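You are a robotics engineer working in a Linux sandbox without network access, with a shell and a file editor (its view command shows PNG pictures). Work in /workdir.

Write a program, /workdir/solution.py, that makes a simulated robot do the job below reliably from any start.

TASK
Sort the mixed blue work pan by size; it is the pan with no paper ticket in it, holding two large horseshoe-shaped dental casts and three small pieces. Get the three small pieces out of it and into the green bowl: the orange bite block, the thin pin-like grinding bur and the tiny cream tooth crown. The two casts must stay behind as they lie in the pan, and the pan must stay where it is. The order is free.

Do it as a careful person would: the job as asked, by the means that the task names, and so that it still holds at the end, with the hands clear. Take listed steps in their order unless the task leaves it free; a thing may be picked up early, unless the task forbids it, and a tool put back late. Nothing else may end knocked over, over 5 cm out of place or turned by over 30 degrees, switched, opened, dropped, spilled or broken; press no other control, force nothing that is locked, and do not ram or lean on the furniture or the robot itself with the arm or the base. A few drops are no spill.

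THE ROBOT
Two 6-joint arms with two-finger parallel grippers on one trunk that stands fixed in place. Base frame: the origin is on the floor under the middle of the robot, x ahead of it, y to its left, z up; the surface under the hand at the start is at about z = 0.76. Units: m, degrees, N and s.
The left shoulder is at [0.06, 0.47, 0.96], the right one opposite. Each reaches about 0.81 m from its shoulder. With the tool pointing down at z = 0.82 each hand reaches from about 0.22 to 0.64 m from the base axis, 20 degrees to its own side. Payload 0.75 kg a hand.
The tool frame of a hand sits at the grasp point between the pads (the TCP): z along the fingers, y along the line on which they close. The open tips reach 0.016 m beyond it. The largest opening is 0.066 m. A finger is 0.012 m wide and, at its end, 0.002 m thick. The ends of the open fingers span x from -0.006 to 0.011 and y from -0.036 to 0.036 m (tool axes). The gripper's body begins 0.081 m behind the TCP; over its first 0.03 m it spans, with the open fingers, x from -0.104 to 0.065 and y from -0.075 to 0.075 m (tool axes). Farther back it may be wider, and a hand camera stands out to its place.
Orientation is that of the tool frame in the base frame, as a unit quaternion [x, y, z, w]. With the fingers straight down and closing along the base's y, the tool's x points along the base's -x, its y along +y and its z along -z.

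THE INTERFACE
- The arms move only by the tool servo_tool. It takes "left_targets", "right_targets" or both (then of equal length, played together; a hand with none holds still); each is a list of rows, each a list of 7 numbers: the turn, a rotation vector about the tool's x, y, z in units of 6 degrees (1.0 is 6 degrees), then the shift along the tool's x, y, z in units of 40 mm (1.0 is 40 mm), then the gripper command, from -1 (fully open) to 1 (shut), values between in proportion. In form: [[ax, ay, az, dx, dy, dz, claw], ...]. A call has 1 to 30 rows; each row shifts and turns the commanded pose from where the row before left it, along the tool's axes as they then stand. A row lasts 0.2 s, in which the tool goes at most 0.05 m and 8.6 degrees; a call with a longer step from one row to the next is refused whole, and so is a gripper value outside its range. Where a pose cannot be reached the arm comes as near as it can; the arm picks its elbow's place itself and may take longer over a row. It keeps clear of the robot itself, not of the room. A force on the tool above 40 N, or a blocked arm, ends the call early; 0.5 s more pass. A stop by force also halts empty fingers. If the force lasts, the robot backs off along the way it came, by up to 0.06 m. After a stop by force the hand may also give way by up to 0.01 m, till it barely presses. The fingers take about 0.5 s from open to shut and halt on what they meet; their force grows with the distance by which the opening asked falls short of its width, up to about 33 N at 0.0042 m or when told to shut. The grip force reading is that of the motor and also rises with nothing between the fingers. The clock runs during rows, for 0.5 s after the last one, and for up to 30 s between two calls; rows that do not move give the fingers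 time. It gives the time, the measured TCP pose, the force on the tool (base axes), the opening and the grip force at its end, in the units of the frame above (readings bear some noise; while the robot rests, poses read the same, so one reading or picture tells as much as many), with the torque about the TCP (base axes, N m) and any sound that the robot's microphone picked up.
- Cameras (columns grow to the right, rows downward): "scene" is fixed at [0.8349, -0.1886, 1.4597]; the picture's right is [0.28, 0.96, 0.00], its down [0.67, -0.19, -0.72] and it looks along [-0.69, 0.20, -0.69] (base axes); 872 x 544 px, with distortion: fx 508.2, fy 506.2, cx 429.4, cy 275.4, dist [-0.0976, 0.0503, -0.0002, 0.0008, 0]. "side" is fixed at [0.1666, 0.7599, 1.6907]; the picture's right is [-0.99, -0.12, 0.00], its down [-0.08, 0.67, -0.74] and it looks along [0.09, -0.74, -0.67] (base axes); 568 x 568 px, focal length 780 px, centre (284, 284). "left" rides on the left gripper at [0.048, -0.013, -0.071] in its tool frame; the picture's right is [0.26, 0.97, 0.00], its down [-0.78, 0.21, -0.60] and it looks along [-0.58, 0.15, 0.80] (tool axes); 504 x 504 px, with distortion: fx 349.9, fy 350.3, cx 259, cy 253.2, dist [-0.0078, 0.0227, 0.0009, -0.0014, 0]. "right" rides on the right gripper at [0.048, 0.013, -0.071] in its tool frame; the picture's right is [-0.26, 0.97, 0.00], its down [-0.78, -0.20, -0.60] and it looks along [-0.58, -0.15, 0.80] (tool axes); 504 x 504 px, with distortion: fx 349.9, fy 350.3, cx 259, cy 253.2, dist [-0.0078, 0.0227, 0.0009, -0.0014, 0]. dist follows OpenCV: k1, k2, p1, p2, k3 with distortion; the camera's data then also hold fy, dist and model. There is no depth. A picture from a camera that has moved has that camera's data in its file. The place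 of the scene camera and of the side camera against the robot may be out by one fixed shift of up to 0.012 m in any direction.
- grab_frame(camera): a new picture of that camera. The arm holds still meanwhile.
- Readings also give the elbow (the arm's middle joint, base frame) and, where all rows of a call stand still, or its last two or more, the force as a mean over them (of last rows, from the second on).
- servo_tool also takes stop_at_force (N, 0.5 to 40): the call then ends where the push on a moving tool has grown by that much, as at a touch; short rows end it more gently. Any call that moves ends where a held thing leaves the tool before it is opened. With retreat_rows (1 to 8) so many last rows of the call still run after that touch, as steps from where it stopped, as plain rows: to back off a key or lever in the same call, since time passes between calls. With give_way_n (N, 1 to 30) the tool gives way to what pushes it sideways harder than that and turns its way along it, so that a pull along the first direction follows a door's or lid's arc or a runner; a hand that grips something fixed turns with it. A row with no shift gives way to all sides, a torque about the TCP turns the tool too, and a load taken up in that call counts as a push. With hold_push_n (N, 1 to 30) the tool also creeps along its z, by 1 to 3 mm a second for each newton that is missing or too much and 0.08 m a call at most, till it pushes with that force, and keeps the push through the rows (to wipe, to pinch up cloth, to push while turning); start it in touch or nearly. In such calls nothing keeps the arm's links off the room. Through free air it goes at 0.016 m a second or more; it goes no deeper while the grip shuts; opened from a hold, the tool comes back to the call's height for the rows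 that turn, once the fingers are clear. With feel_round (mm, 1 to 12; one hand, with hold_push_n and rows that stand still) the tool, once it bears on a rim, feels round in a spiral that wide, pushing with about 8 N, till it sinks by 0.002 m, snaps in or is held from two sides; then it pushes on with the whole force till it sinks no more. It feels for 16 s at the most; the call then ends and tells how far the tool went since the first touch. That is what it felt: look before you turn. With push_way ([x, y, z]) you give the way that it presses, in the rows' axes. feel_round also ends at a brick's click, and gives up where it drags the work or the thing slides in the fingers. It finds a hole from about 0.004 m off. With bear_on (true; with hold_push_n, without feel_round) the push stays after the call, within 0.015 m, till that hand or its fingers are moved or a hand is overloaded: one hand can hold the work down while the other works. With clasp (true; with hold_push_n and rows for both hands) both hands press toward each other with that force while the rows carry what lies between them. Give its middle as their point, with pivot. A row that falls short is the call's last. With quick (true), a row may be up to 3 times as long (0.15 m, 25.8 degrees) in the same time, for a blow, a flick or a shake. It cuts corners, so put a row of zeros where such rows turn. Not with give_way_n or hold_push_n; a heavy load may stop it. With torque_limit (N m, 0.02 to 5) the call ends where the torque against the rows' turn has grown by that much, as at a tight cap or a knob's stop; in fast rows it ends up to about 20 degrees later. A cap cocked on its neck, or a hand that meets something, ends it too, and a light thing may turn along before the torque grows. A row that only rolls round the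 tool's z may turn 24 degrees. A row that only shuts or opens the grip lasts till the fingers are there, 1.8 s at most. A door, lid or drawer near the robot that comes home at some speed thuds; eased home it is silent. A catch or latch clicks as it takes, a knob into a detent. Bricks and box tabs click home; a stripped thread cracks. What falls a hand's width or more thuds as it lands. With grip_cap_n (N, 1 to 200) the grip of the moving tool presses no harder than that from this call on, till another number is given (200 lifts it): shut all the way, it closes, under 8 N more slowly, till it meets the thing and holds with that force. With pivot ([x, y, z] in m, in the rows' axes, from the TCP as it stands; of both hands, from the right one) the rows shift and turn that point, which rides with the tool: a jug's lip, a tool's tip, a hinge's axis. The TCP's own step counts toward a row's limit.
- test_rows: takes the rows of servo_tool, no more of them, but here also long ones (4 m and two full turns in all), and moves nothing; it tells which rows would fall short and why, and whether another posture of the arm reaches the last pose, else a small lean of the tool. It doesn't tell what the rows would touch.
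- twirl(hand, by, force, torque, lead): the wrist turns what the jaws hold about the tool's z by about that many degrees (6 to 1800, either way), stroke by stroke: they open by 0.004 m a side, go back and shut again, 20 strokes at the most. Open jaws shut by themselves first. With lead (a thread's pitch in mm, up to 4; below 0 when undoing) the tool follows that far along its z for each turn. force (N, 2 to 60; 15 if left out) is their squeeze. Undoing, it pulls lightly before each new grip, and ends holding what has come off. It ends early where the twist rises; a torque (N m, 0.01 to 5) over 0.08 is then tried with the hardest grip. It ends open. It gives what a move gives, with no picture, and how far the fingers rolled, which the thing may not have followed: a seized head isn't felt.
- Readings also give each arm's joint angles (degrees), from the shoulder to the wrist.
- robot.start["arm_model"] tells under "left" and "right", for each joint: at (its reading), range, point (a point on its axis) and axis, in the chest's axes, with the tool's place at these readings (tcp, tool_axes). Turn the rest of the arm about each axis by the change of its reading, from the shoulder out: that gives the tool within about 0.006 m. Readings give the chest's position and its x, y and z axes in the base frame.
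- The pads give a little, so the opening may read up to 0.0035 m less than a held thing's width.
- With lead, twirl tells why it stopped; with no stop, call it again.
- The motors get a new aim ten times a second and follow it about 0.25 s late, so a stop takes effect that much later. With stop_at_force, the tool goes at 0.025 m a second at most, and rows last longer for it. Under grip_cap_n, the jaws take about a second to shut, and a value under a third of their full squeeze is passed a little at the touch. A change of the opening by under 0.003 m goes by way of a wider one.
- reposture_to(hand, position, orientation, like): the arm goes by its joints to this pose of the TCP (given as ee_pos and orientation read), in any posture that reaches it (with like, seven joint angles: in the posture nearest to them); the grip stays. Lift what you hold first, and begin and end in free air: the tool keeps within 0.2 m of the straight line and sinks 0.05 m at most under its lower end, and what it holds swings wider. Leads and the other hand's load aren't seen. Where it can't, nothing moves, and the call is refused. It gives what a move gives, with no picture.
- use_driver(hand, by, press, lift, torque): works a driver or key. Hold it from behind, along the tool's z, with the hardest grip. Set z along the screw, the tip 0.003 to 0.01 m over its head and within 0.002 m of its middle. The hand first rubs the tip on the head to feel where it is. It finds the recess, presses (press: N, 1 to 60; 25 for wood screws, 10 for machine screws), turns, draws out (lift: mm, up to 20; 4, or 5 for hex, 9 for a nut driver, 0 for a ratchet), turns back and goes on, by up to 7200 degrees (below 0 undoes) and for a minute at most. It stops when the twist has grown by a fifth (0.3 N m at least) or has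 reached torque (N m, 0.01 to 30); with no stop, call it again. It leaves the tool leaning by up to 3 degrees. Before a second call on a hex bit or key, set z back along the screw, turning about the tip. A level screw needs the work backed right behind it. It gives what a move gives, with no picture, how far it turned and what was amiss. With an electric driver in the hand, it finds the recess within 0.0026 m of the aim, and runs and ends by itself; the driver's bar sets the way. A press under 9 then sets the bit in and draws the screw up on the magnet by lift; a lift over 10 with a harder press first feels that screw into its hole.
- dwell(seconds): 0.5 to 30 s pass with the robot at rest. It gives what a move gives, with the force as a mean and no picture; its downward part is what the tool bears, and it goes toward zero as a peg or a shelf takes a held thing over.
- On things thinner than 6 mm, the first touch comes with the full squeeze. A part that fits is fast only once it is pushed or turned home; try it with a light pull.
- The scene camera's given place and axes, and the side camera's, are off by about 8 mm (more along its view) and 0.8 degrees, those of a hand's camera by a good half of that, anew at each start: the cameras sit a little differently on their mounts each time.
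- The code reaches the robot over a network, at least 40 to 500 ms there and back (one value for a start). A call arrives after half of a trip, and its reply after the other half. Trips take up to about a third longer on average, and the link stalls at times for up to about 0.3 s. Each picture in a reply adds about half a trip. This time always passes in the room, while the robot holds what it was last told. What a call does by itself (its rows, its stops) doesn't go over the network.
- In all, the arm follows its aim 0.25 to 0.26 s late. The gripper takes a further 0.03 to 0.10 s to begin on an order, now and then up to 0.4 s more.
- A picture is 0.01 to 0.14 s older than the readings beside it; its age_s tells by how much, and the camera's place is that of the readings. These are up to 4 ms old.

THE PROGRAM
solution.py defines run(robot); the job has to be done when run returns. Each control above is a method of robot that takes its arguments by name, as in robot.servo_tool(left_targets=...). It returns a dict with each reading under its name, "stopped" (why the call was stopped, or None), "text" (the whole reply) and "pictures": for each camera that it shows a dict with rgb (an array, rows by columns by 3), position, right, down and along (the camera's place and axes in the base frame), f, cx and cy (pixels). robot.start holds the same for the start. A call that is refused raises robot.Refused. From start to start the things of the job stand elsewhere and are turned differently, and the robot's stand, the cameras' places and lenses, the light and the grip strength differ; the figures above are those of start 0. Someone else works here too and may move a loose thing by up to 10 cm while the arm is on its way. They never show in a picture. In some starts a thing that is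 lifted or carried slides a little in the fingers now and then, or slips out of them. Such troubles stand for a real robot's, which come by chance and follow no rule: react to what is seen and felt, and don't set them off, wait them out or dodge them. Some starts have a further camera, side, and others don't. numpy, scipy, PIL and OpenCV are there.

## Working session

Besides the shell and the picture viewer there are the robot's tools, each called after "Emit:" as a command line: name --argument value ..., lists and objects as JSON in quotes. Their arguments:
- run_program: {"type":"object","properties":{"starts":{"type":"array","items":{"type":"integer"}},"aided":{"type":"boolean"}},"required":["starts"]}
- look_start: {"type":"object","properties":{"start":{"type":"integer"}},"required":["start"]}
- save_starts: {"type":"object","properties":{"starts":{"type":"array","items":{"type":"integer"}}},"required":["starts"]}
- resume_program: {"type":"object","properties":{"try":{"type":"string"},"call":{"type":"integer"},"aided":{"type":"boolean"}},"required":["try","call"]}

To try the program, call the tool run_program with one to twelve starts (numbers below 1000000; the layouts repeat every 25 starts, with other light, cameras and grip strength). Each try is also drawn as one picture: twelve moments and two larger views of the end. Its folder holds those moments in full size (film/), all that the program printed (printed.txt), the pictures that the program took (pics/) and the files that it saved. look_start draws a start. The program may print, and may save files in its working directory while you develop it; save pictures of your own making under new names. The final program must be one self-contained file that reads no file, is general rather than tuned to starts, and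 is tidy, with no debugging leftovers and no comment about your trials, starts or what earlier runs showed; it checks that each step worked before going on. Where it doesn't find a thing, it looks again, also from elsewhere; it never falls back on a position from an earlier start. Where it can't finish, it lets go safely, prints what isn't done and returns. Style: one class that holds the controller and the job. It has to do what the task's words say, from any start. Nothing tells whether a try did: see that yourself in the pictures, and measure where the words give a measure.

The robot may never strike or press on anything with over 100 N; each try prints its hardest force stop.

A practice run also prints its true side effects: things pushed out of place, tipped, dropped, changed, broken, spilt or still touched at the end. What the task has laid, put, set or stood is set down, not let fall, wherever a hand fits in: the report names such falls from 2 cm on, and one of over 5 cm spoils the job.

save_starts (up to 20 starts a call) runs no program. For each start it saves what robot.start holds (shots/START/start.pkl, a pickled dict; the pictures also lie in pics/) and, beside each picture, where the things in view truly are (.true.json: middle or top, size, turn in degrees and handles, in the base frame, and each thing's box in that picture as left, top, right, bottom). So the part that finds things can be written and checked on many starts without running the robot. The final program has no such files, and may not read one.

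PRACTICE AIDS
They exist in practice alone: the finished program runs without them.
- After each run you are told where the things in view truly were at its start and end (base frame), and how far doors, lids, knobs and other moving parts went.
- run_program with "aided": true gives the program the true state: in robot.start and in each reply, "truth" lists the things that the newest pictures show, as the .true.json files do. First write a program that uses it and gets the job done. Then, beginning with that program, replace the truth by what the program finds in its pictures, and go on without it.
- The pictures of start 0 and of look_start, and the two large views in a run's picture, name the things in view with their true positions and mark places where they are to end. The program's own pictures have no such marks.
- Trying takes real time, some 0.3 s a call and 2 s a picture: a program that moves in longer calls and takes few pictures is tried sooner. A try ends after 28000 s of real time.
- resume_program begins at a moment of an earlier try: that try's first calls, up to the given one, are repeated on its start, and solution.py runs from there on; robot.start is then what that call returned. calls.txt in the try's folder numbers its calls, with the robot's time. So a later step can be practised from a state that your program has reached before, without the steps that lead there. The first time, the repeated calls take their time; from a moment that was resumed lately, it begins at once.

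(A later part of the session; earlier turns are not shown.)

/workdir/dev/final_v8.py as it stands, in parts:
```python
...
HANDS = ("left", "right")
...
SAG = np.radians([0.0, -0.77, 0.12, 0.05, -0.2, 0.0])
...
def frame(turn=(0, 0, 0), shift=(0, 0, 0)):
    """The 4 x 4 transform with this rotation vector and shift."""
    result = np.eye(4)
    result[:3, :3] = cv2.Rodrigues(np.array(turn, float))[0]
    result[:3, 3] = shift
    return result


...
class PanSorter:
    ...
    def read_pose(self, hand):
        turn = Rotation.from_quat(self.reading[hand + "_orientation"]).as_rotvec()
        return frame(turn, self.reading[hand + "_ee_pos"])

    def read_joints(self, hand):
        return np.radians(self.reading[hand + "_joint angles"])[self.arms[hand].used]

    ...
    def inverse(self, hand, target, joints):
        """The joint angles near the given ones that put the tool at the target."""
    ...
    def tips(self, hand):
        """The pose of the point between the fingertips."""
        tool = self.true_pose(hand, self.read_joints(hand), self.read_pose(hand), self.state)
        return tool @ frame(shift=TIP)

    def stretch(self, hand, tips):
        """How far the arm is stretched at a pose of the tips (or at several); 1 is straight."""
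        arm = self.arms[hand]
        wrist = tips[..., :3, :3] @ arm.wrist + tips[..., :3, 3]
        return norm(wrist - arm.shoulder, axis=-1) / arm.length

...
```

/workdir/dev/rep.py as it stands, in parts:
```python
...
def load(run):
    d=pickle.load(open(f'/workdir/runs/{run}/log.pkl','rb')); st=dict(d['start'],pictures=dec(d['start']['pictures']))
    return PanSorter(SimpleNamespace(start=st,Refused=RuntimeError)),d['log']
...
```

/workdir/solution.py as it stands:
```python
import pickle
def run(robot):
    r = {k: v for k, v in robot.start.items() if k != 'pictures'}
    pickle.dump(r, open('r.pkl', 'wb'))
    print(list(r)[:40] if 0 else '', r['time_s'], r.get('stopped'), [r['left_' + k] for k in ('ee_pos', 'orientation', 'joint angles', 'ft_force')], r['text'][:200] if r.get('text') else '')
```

```bash
cd /workdir; export OMP_NUM_THREADS=1; cp dev/final_v8.py solution.py; cat > dev/k1.py <<'E'
import sys,glob,os; sys.path.insert(0,'dev')
from rep import *
np.set_printoptions(precision=2,suppress=True,linewidth=200,floatmode='fixed',sign=' ')
def track(run):
    j,log=load(run); cmd={h:j.read_pose(h) for h in HANDS}; prev={h:j.read_joints(h) for h in HANDS}; out=[]
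    for i,e in enumerate(log):
        if e['call']!='servo_tool': continue
        h='left' if 'left_targets' in e['kw'] else 'right'; j.reading=e['o']; j.state=e['state']
        for r in e['kw'][h+'_targets']: cmd[h]=cmd[h]@frame(np.radians(6*np.array(r[:3])),.04*np.array(r[3:6]))
        if e['o']['stopped']: cmd[h]=j.read_pose(h)
        q0=j.read_joints(h); q=j.inverse(h,j.read_pose(h),q0); qc=j.inverse(h,cmd[h],q)
        out.append(dict(i=i+1,h=h,q0=q0,lag=np.degrees(qc-q),mis=np.degrees(q-q0),dq=np.degrees(q0-prev[h]),stack=e['stack'],e=e,cmd=cmd[h].copy(),read=j.read_pose(h),st=j.stretch(h,j.tips(h)),stopped=e['o']['stopped'])); prev[h]=q0
    return out
if __name__=='__main__':
  for run in sys.argv[1:]:
    for o in track(run):
        if 'slack' in o['e']: print(o['i'],o['h'][0],'/'.join(o['stack'][-4:-1])[-22:].ljust(22),'st%.2f'%o['st'],'lag',o['lag'],'assumed',np.degrees(o['e']['slack']+SAG),'dq',o['dq'].round().astype(int),'mis%.2f'%abs(o['mis']).max())
E
python dev/k1.py 024_start203 | head -48
```

```text
1 l go/move/move           st0.71 lag [-0.12  1.01 -0.06  0.23 -0.11 -0.35] assumed [ 0.03  0.81  0.16  0.06 -0.22 -0.11] dq [  5  -4  46   0 -42   5] mis0.12
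2 l go/move/move           st0.44 lag [-0.90  0.67 -0.30 -0.32  0.16 -0.94] assumed [-0.59 -1.30  0.05 -0.12  0.09 -0.34] dq [-24 -38  39   1  -4 -24] mis0.06
3 r go/move/move           st0.75 lag [-0.03  0.77  0.67  0.07 -0.63 -0.09] assumed [ 0.04  0.71  0.56 -0.05 -0.44 -0.04] dq [  4  -2  21   0 -19   5] mis0.11
4 r go/move/move           st0.44 lag [ 0.47  0.16  0.05 -0.57  0.33  0.67] assumed [ 0.26 -1.40  0.08 -0.63  0.37  0.36] dq [-17 -42  46   1  -6 -17] mis0.11
7 r go/move/move           st0.90 lag [ 0.04  0.22 -0.02  0.33  0.23 -0.02] assumed [ 0.18 -0.30  0.24 -0.25  0.08  0.12] dq [ 20  65 -77   0  15  21] mis0.06
8 r go/move/move           st0.90 lag [ 0.01 -2.09  0.64  0.14 -0.15 -0.06] assumed [ 0.11 -1.87  0.65 -0.23 -0.27  0.10] dq [ 0 -1  0  0  0  0] mis0.13
12 r go/move/move           st0.93 lag [-0.20  0.65 -0.72 -0.13 -0.22 -0.25] assumed [-0.11  0.57 -0.57 -0.29 -0.40 -0.15] dq [-13   6  -8   2  -8 -13] mis0.13
14 r go/move/move           st0.93 lag [ 0.20  0.17  0.28 -0.25 -0.34 -0.34] assumed [ 0.19  0.13  0.60 -0.27 -0.62 -0.16] dq [   1    1   -1   -2    1 -179] mis0.10
16 r go/move/move           st0.95 lag [ 0.22  0.27 -0.01 -0.07 -0.02  0.42] assumed [ 0.24  0.26 -0.04 -0.09 -0.13  0.48] dq [ 2  9 -7 -1 -1  1] mis0.08
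32 r go/move/move           st0.95 lag [ 0.15 -2.14  1.05  0.05 -0.38  0.02] assumed [ 0.10 -2.09  0.74 -0.10 -0.21  0.08] dq [ 0 -4  0  0  4  0] mis0.08
33 r go/move/move           st0.84 lag [ 0.11 -1.89  0.78  0.19 -0.28  0.07] assumed [ 0.11 -1.89  0.60 -0.02 -0.30  0.08] dq [ 11 -22  30  -1  -7  12] mis0.10
35 r go/move/move           st0.87 lag [-0.18  0.67 -0.56  0.21  0.30  0.24] assumed [-0.13  0.48 -0.50 -0.02  0.05  0.28] dq [ 0  3 -7 -2  8 23] mis0.25
36 r go/move/move           st0.85 lag [-0.05  0.55  0.68 -0.14 -0.44  0.22] assumed [-0.05  0.45  0.50 -0.29 -0.36  0.32] dq [  0   7   4   0 -11   1] mis0.11
44 r go/move/move           st0.85 lag [ 0.09 -1.58 -0.31  0.09  0.14 -0.01] assumed [ 0.05 -1.78 -0.35  0.03  0.06 -0.08] dq [ 0 -3  0  0  3 -1] mis0.05
45 r go/move/move           st0.87 lag [-0.23 -1.52 -0.49  0.56  0.15 -0.42] assumed [-0.21 -1.76 -0.55  0.43  0.07 -0.43] dq [-1 -3 -3  5  6 -3] mis0.07
49 r go/move/move           st0.88 lag [-0.07 -2.10  0.21  0.30 -0.20 -0.07] assumed [-0.11 -2.16 -0.02  0.24 -0.14 -0.16] dq [ 0 -1 -3  0  4  0] mis0.11
50 r go/move/move           st0.93 lag [-0.11  0.23  0.01 -0.46 -0.54  0.39] assumed [-0.11  0.31 -0.34 -0.35 -0.43  0.39] dq [-13   7 -14   1  -4 145] mis0.09
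52 r go/move/move           st0.90 lag [ 0.14 -1.59 -0.80  0.20  0.58  0.04] assumed [ 0.12 -1.76 -0.77  0.24  0.39  0.07] dq [ 12 -10   8   0  12  13] mis0.06
53 r go/move/move           st0.44 lag [ 0.69 -0.07  0.11 -0.41  0.50  1.08] assumed [ 0.10 -1.35  0.43 -0.31  0.12  0.16] dq [-20 -61  77   1 -17 -21] mis0.03
54 l go/move/move           st0.93 lag [ 0.34  0.55 -0.25 -0.02 -0.10  0.42] assumed [ 0.29 -0.57  0.47 -0.32 -0.34  0.62] dq [ 21  70 -87   0  16  20] mis0.25
55 l go/move/move           st0.93 lag [ 0.26 -1.63  0.33 -0.13 -0.43  0.13] assumed [ 0.29 -1.89  0.64 -0.43 -0.47  0.45] dq [ 0 -1  2  0 -1  1] mis0.07
56 l go/move/move           st0.93 lag [ 0.10 -2.06  0.82 -0.12 -0.68  0.01] assumed [ 0.17 -2.03  0.78 -0.34 -0.50  0.28] dq [ 0 -1  0  0  0  0] mis0.14
58 l go/move/move           st0.93 lag [ 0.13  0.40 -0.03 -0.25 -0.73  0.06] assumed [-0.03  0.15  0.17  0.04 -0.73 -0.09] dq [-11   4  -1   0 -21 -14] mis0.11
60 l go/move/move           st0.93 lag [ 0.38  0.02  0.59 -0.51 -0.32  0.63] assumed [ 0.22 -0.12  0.76 -0.05 -0.37  0.25] dq [ 0  2  1  5 -8 87] mis0.19
62 l go/move/move           st0.90 lag [-0.07 -0.10  1.09 -0.46 -0.20  0.27] assumed [-0.25  0.06  0.85 -0.07 -0.12 -0.13] dq [-7  0  8  0 12 -6] mis0.11
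66 l go/move/move           st0.93 lag [ 0.07  0.34 -0.85 -0.22  0.03  0.24] assumed [ 0.05  0.33 -0.80  0.02 -0.13  0.07] dq [  7  -1  -6   0 -11   6] mis0.13
67 l go/move/move           st0.93 lag [ 0.29 -2.20  0.65 -0.53 -0.25  0.14] assumed [ 0.21 -2.07  0.72 -0.17 -0.27 -0.17] dq [  1  -1  -1  -6   7 -86] mis0.05
69 l go/move/move           st0.95 lag [ 0.14 -1.34 -0.96  0.13  0.52  0.21] assumed [ 0.09 -1.54 -0.55  0.40  0.21  0.03] dq [11 -4 -6  0 28 13] mis0.16
70 l go/move/move           st0.44 lag [ 0.38  0.06 -0.02 -0.68  0.45  0.70] assumed [-0.13 -1.15  0.34 -0.38  0.05 -0.06] dq [-22 -69  90   1 -20 -22] mis0.18
71 r go/move/move           st0.90 lag [ 0.40  0.74 -1.06  0.04  0.80  0.71] assumed [ 0.43 -0.33 -0.03 -0.33 -0.02  0.43] dq [ 20  64 -76   0  14  22] mis0.10
73 r go/move/move           st0.93 lag [-0.21  0.45 -0.49  0.06 -0.24 -0.23] assumed [-0.22 -0.30  0.07  0.05 -0.79 -0.38] dq [-11   8  -9   0 -10 -11] mis0.16
75 r go/move/move           st0.93 lag [-0.08  0.51 -0.15  0.02 -0.13 -0.07] assumed [-0.19 -0.17  0.35  0.17 -0.16 -0.32] dq [  -3    0   -1    8    3 -185] mis0.17
77 r go/move/move           st0.94 lag [ 0.24  0.91 -0.34 -0.21  0.00  0.17] assumed [ 0.21  0.12  0.10 -0.12 -0.02  0.08] dq [ 2  7 -2  0  2  2] mis0.13
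79 r go/move/move           st0.94 lag [ 0.14  0.63  0.30 -0.04 -0.17  0.02] assumed [ 0.11 -0.15  0.67  0.18 -0.25 -0.19] dq [ 1  1  1  0 -1  0] mis0.06
92 r go/move/move           st0.94 lag [-0.17 -1.97 -0.46 -0.19  0.22  0.25] assumed [-0.19 -1.85 -0.27 -0.04  0.08  0.04] dq [-1 -2 -1  0  4  0] mis0.04
93 r go/move/move           st0.94 lag [-0.12 -2.02 -0.13  0.09 -0.16  0.24] assumed [-0.13 -1.83 -0.01  0.24 -0.20 -0.02] dq [ 0 -1  0  0  0  0] mis0.11
94 r go/move/move           st0.87 lag [ 0.29 -2.07  1.07  0.18 -0.15  0.17] assumed [ 0.21 -1.88  0.72  0.30 -0.11 -0.05] dq [ 10 -18  20   0  -5  10] mis0.07
96 r go/move/move           st0.88 lag [ 0.12  0.65 -0.49  0.23  0.13  0.19] assumed [ 0.11  0.57 -0.63  0.09  0.02  0.17] dq [ 3  1 -2 -8  2 27] mis0.13
97 r go/move/move           st0.86 lag [-0.06  0.39  1.16  0.37 -0.82 -0.28] assumed [ 0.01  0.41  0.73  0.25 -0.61 -0.35] dq [  0   6   4   0 -10   0] mis0.12
```

```bash
cd /workdir; ls; ls dev; wc -l src/*; cat src/p0_head*.py; cat src/p1_kin*.py
```

```text
dev
pics
runs
shots
solution.py
src
start0
a1.py
a10.py
a10_lib.py
a11.py
a12.py
a2.py
a3.py
a4.py
a5.py
a6.py
a7.py
a8.py
a9.py
b1.py
base0.py
bowls.py
c1.py
c2.py
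c3.py
c4.py
c5.py
c6.py
casts.png
cfg.py
common.py
core.py
core_old.py
cover.pkl
cover.py
cover2.py
cover3.py
d1.py
d2.py
d3.py
d3.sh
ed.py
ev.py
ev2.py
evs.py
f1.py
final_v8.py
fl.py
g1.py
geo.py
h2.py
held.py
hist.py
hook.py
hook_move.py
hook_pinch.py
hook_shuffle.py
hook_slip.py
hook_slip2.py
hook_stop.py
k1.py
kin.py
lamp.py
lamp2.py
lamp3.py
lamp4.py
lampchk.py
m1.png
m2.png
m3.png
m_bi.png
m_bu.png
m_cr.png
mk.sh
mkbur.py
mkset.py
mont.py
path1.py
pinch.py
pm.py
poses.pkl
rep.py
short.py
src_v1
src_v2
src_v3
src_v4
src_v5
src_v6
src_v7
src_v8
st1.py
t1.py
t_dbg.py
t_locate.py
t_map.py
t_mc.py
t_mock.py
t_move.py
t_plan.py
t_replay0.py
tab.py
unused.py
v1.py
viz.py
vl.py
  274 src/p0_head.py
   76 src/p1_kin.py
  350 src/p2_est.py
  136 src/p3_det.py
  310 src/p4_move.py
  258 src/p5_job.py
 1404 total
"""Moves the bite block, the bur and the crown out of the blue work pan into the green bowl."""
from collections import namedtuple
from functools import reduce
from itertools import product
from types import SimpleNamespace

import cv2
import numpy as np
from scipy.spatial.transform import Rotation

HANDS = ("left", "right")
FIXED_CAMERAS = ("scene", "side")
TABLE = 0.76

# The pan in its own frame: origin on the table under its middle, y along it, the low end at -y.
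PAN_RIM, PAN_OUT, PAN_IN = 0.0815, 0.0775, 0.0746
PAN_LIP, PAN_SLOPE, PAN_FLOOR_END, PAN_END = -0.1695, -0.0935, 0.160, 0.1645
PAN_FLOOR, PAN_LIP_HEIGHT, PAN_HEIGHT = 0.003, 0.032, 0.075
CAST_HEIGHT = 0.031

# The bowl: its inner radius at some heights over the table, and its rim.
BOWL_HEIGHTS, BOWL_RADII = (0.004, 0.018, 0.045, 0.085), (0.028, 0.039, 0.051, 0.060)
BOWL_FLOOR, BOWL_HEIGHT, BOWL_RIM = 0.004, 0.085, 0.0635

# The gripper in the tool frame: the point between its tips, and the outline of a shut finger.
TIP = np.array([0.004, 0.0, 0.0152])
FINGER = np.array([(0.0188, 0.0238, -0.035), (0.0088, 0.0018, 0.0152), (0.0088, 0.0, 0.0152),
                   (-0.001, 0.0, 0.0152), (-0.0208, 0.0053, -0.04)])
FULL_OPENING, BOWL_OPENING = 0.066, 0.036

# A way to take a piece: the angle of the fingers to its length, by how many degrees they may well be
# turned and rolled against it and how far shifted along it, the opening, and the cost of this way.
Way = namedtuple("Way", "angle skew roll slide opening cost")

# A way in which a piece may lie: its size then, the heights at which its outline is sought, the probes
# that pair a point on it with points beside it, and the merit of a sure find.
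Stance = namedtuple("Stance", "size levels probes sure")

# A piece: how it usually lies and how it may after a fall; the force to hold it with, the height of the
# tips over the floor and the ways to take it.
Piece = namedtuple("Piece", "usual fallen force tips ways")


def block_stance(length, width, height, sure):
    """The bite block, resting on a face of this length and width."""
    sides = [((x, (width / 2 - 0.0025) * s), (x, (width / 2 + 0.0035) * s))
             for x in np.linspace(-0.36, 0.36, 7) * length for s in (-1, 1)]
    ends = [(((length / 2 - 0.006) * s, y), ((length / 2 + 0.002) * s, y))
            for y in np.linspace(-0.35, 0.35, 4) * width for s in (-1, 1)]
    return Stance((length, width, height), [0.002, height - 0.001], sides + ends, sure)


BUR_PROBES = ([((x, 0), (x, 0.003), (x, -0.003)) for x in np.linspace(-0.012, 0.012, 13)]
              + [((0.011 * s, 0), (x * s, 0)) for x in (0.016, 0.0175, 0.02) for s in (-1, 1)])
CROWN_PROBES = [np.outer((0.0028, r), (np.cos(a), np.sin(a)))
                for r in (0.008, 0.0115) for a in np.radians(np.arange(0, 360, 22.5))]
PIECES = {
    "bur": Piece(
        usual=Stance((0.027, 0.0024, 0.003), [0.0015], BUR_PROBES, 0.65), fallen=[],
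        force=7.5, tips=0.0, ways=[Way(0, 15, 4, 0.003, 0.014, 0), Way(90, 10, 1.5, 0.001, 0.038, 12)]),
    "crown": Piece(
        usual=Stance((0.010, 0.010, 0.010), [0.002, 0.008], CROWN_PROBES, 0.7), fallen=[],
        force=12, tips=0.0025, ways=[Way(0, None, 6, 0.001, 0.025, 0), Way(0, None, 6, 0.001, 0.019, 3)]),
    "bite block": Piece(
        usual=block_stance(0.050, 0.026, 0.012, 0.62),
        fallen=[block_stance(0.050, 0.012, 0.026, 0.68), block_stance(0.026, 0.012, 0.046, 0.68)],
        force=15, tips=0.003, ways=[Way(0, 6, 4, 0.005, 0.046, 0), Way(0, 5, 4, 0.005, 0.037, 2),
                                    Way(90, 5, 2.5, 0.003, 0.063, 5)]),
}
FAINT = 0.45
RELEASE_GAP = 0.010
LEAST_ROOM = 0.002
ROUNDS, TRIES = 2, 4

# Heights of the tips over the table. The hands stay low, as a lamp hangs beyond the pan's high end.
PARK_HEIGHT, ENTRY_HEIGHT, CARRY_HEIGHT, PEEK_HEIGHT = 0.16, 0.14, 0.105, 0.075
HOVER = 0.04
TOWARDS_LAMP = np.array([0.77, 0.64])

# From where to look into the pan: the hand's turn, and its place across and along the pan.
VIEWPOINTS = ((0, -0.015, 0.03), (0, -0.05, 0.01), (-1.3, -0.015, 0.02), (-1.6, -0.04, 0.08),
              (0, 0.02, -0.03), (1.6, -0.04, -0.03), (1.3, -0.04, -0.09))

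# Near full stretch the joints' friction reads as a large force, so the wrist stays this far in.
EASY_STRETCH, MOST_STRETCH = 0.90, 0.955
MOST_LEAN, MOST_TWIST = np.radians([32, 155])

# Per joint: half of the band within which friction holds it still, and the band's middle.
DEAD_BAND = np.radians([0.17, 1.16, 0.4, 0.1, 0.22, 0.13])
SAG = np.radians([0.0, -0.77, 0.12, 0.05, -0.2, 0.0])

# The estimated state: pan, bowl, the error of each camera's mount and of each arm's joint readings.
STATE = {"pan": np.arange(0, 3), "bowl": np.arange(3, 5), "scene": np.arange(5, 11),
         "side": np.arange(11, 17), "left": np.arange(17, 23), "right": np.arange(23, 29),
         "left arm": np.arange(29, 35), "right arm": np.arange(35, 41)}
PAN_SPREAD, BOWL_SPREAD = np.array([0.012, 0.012, 0.05]), np.array([0.012, 0.012])
JOINT_SPREAD, TIP_SPREAD, MOUNT_SPREAD = np.radians([2.0, 1.0, 1.5, 4.0, 2.5, 2.0]), 0.008, 0.0004
SPREAD = np.r_[PAN_SPREAD, BOWL_SPREAD, ([0.01] * 3 + [0.01] * 3) * 2,
               ([0.006] * 3 + [MOUNT_SPREAD] * 3) * 2, JOINT_SPREAD, JOINT_SPREAD]

# The shifts of a hand's camera on its mount that are tried against the outline of the fingers.
MOUNT_SHIFTS = 0.0007 * np.array([cell for cell in product(range(-21, 22), repeat=3) if np.dot(cell, cell) < 450])

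DOWN = np.diag([-1.0, 1.0, -1.0, 1.0])

# The pictures that are laid flat: the size of a cell, half their extent and the floor's height.
CELL = 0.0005
PLAN_SIZE = {"pan": np.array([0.085, 0.17]), "bowl": np.array([0.05, 0.05])}
FLOOR = {"pan": PAN_FLOOR, "bowl": BOWL_FLOOR}

inv = np.linalg.inv
norm = np.linalg.norm


def frame(turn=(0, 0, 0), shift=(0, 0, 0)):
    """The 4 x 4 transform with this rotation vector and shift."""
    result = np.eye(4)
    result[:3, :3] = cv2.Rodrigues(np.array(turn, float))[0]
    result[:3, 3] = shift
    return result


def placed(pose, position):
    """The pose with its orientation kept, at another position."""
    result = pose.copy()
    result[:3, 3] = position
    return result


def raised(pose, height):
    return frame(shift=(0, 0, height)) @ pose


def backed(pose, distance):
    """The tool's pose, drawn back along its fingers."""
    return pose @ frame(shift=(0, 0, -distance))


def turn_of(pose):
    return Rotation.from_matrix(pose[:3, :3]).as_rotvec()


def apply(pose, points):
    return np.asarray(points, float) @ pose[:3, :3].T + pose[:3, 3]


def unit(vectors):
    return vectors / (norm(vectors, axis=-1, keepdims=True) + 1e-12)


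def wrapped(angle):
    return (angle + np.pi) % (2 * np.pi) - np.pi


def disc(radius):
    return cv2.getStructuringElement(cv2.MORPH_ELLIPSE, (2 * radius + 1,) * 2)


def sample(image, pixels, outside=np.nan):
    """The image at a two-dimensional array of pixel positions."""
    return cv2.remap(image, pixels.astype(np.float32), None, cv2.INTER_LINEAR,
                     borderMode=cv2.BORDER_CONSTANT, borderValue=(outside,) * 3)


def shifter(maps, margin=64):
    """A function that gives every second cell of these maps, shifted by some cells in x and y."""
    rows, columns = maps[0, ::2, ::2].shape
    padded = np.pad(maps, ((0, 0), (margin, margin), (margin, margin)), constant_values=np.nan)
    quarters = {(x, y): padded[:, y::2, x::2].copy() for x in (0, 1) for y in (0, 1)}

    def shifted(cells):
        x, y = cells + margin
        return quarters[x % 2, y % 2][:, y // 2:y // 2 + rows, x // 2:x // 2 + columns]
    return shifted


def warmth(rgb):
    """How orange these colours are."""
    red, green, blue = np.moveaxis(rgb, -1, 0)
    return (red - blue) / (red + 20) * (red > green)


def filled(colour_map):
    """The regions of a colour map, with their holes filled."""
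    mask = (colour_map > 0.35).astype(np.uint8)
    contours = cv2.findContours(mask, cv2.RETR_EXTERNAL, cv2.CHAIN_APPROX_SIMPLE)[0]
    return cv2.drawContours(mask, contours, -1, 1, cv2.FILLED)


def project(picture, camera, points):
    """Pixels of the points, for a camera whose pose is given in the points' frame."""
    local = (points - camera[:3, 3]) @ camera[:3, :3]
    depth = np.maximum(local[..., 2], 1e-3)
    x, y = local[..., 0] / depth, local[..., 1] / depth
    k1, k2, p1, p2, k3 = picture.get("dist", np.zeros(5))
    r = np.minimum(x * x + y * y, 2.0)
    u = x * k + 2 * p1 * x * y + p2 * (r + 2 * x * x)
    v = y * k + 2 * p2 * x * y + p1 * (r + 2 * y * y)
    return np.stack([picture["f"] * u + picture["cx"],
                     picture.get("fy", picture["f"]) * v + picture["cy"]], -1)


def outward_normals(picture, camera, points, along, outward):
    """The normals, in the picture, of edges that run along and face outward at the points."""
    pixels, ahead, away = (project(picture, camera, points + 1e-3 * step) for step in (0, along, outward))
    normals = unit(ahead - pixels)[:, ::-1] * (-1, 1)
    return normals * np.sign(((away - pixels) * normals).sum(1, keepdims=True))


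def step_table(image, pixels, normals, reach, width):
    """How much the image falls along each normal, at every offset from -reach to reach."""
    offsets = np.arange(-reach - width, reach + width + 1)
    profile = sample(image, pixels[:, None] + offsets[None, :, None] * normals[:, None])
    n = 2 * reach + 1
    table = sum(profile[:, i:i + n] - profile[:, width + 1 + i:width + 1 + i + n]
                for i in range(width)) / width
    return np.nan_to_num(table if table.ndim == 2 else norm(table, axis=2))


def strongest_step(image, pixels, normals, reach, width):
    """Offset and size of the strongest step along each normal, near ones preferred."""
    table = step_table(image, pixels, normals, reach, width)
    best = (table * (1 - 0.3 * np.linspace(-1, 1, 2 * reach + 1) ** 2)).argmax(1)
    best = np.clip(best, 1, 2 * reach - 1)
    before, at, after = (table[np.arange(len(best)), best + i] for i in (-1, 0, 1))
    fraction = 0.5 * (before - after) / np.minimum(before - 2 * at + after, -1e-6)
    return best - reach + np.clip(fraction, -1, 1), at


def line_points(lines, spacing, least=2):
    """Evenly spaced points on the lines, and the direction of the line at each."""
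    points, directions = [], []
    for a, b in np.array(lines, float):
        n = max(least, int(norm(b - a) / spacing))
        points.append(a + np.outer((np.arange(n) + 0.5) / n, b - a))
        directions.append(np.tile(unit(b - a), (n, 1)))
    return np.vstack(points), np.vstack(directions)


def pan_wall_height(y):
    return np.interp(y, [PAN_LIP, PAN_SLOPE], [PAN_LIP_HEIGHT, PAN_HEIGHT])


def pan_hit(origin, rays, half_width):
    """How many of its own lengths each ray goes before it meets the pan, in the pan's frame."""
    nearest = np.full(len(rays), np.inf)
    walls = ((0, half_width), (0, -half_width), (1, PAN_END), (1, PAN_LIP + 0.002), (2, PAN_FLOOR))
    for axis, level in walls:
        length = (level - origin[axis]) / np.where(rays[:, axis] == 0, 1e-9, rays[:, axis])
        x, y, z = (origin + length[:, None] * rays).T
        hit = ((length > 0) & (abs(x) < half_width + 1e-6) & (y > PAN_LIP) & (y < PAN_END + 1e-6)
               & (z > 0) & (z < pan_wall_height(y)))
        nearest = np.where(hit, np.minimum(nearest, length), nearest)
    return nearest


class PanSorter:
    """Finds the pan and the bowl, keeps the arms calibrated on them and moves the pieces."""

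    def __init__(self, robot):
        self.robot = robot
        self.reading = robot.start
        self.random = np.random.default_rng(0)
        self.state = np.zeros(len(SPREAD))
        self.covariance = np.diag(SPREAD ** 2)
        self.arms = {hand: self.make_arm(hand) for hand in HANDS}
        self.working_hand = None
        self.spots = {}
        self.disturbed = set()
        self.cast_votes = 0
        self.cast_distance = None
        self.delivered = []

    # ---- Kinematics ----

    def make_arm(self, hand):
        model = self.robot.start["arm_model"][hand]
        used = [0, 1, 3, 4, 5, 6]
        chest = np.eye(4)
        chest[:3, :3] = np.transpose(self.robot.start["chest axes"])
        chest[:3, 3] = self.robot.start["chest position"]
        tool = frame(Rotation.from_matrix(np.transpose(model["tool_axes"])).as_rotvec(), model["tcp"])
        points = apply(chest, np.array(model["point"])[used])
        shoulder, elbow, wrist = points[[1, 2, 4]]
        return SimpleNamespace(
            used=used, home=np.radians(model["at"])[used], points=points, tool=chest @ tool,
            axes=unit(np.array(model["axis"])[used] @ chest[:3, :3].T),
            shoulder=shoulder, length=norm(elbow - shoulder) + norm(wrist - elbow),
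            wrist=apply(inv(chest @ tool), wrist) - TIP,
            mount=inv(self.read_pose(hand)) @ self.given_pose(self.robot.start["pictures"][hand]),
            mount_votes=-0.15 * (norm(MOUNT_SHIFTS, axis=1) / 0.0035) ** 2, mount_shift=np.zeros(3),
            band=DEAD_BAND.copy(), slack=-SAG, opening=FULL_OPENING, missed={name: [] for name in PIECES},
            holds=None, load=None, taken_at=None, seen_at=None)

    def read_pose(self, hand):
        turn = Rotation.from_quat(self.reading[hand + "_orientation"]).as_rotvec()
        return frame(turn, self.reading[hand + "_ee_pos"])

    def read_joints(self, hand):
        return np.radians(self.reading[hand + "_joint angles"])[self.arms[hand].used]

    def forward(self, hand, joints):
        """The tool's pose at these joint angles, and its Jacobian (shift, then turn)."""
        arm = self.arms[hand]
        pose, points, axes = np.eye(4), [], []
        for point, axis, angle in zip(arm.points, arm.axes, joints - arm.home):
            points.append(apply(pose, point))
            axes.append(pose[:3, :3] @ axis)
            turn = frame(axis * angle)
            pose = pose @ placed(turn, point - turn[:3, :3] @ point)
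        pose = pose @ arm.tool
        return pose, np.hstack([np.cross(axes, pose[:3, 3] - points), axes]).T

    def inverse(self, hand, target, joints):
        """The joint angles near the given ones that put the tool at the target."""
        for _ in range(30):
            pose, jacobian = self.forward(hand, joints)
            error = np.r_[target[:3, 3] - pose[:3, 3], turn_of(target @ inv(pose))]
            if norm(error) < 1e-6:
                break
            step = np.linalg.solve(jacobian.T @ jacobian + 1e-7 * np.eye(6), jacobian.T @ error)
            joints = joints + step * min(1, 0.3 / abs(step).max())
        return joints

    def true_pose(self, hand, joints, read_pose, state):
        """Where the tool is, given its readings and the estimated errors of the joints."""
        true = self.forward(hand, joints + state[STATE[hand + " arm"]])[0]
        return true @ inv(self.forward(hand, joints)[0]) @ read_pose

    def tips(self, hand):
        """The pose of the point between the fingertips."""
        tool = self.true_pose(hand, self.read_joints(hand), self.read_pose(hand), self.state)
        return tool @ frame(shift=TIP)

    def stretch(self, hand, tips):
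        """How far the arm is stretched at a pose of the tips (or at several); 1 is straight."""
        arm = self.arms[hand]
        wrist = tips[..., :3, :3] @ arm.wrist + tips[..., :3, 3]
        return norm(wrist - arm.shoulder, axis=-1) / arm.length

    def leaned(self, hand, tips, stretch):
        """The pose, leaned towards the shoulder as little as keeps the arm within that stretch."""
        axis = unit(np.cross([0, 0, 1], self.arms[hand].shoulder - tips[:3, 3]))
        for angle in np.radians(np.arange(0, 35, 0.25)):
            pose = placed(frame(axis * angle) @ tips, tips[:3, 3])
            if self.stretch(hand, pose) <= stretch:
                break
        return pose
```

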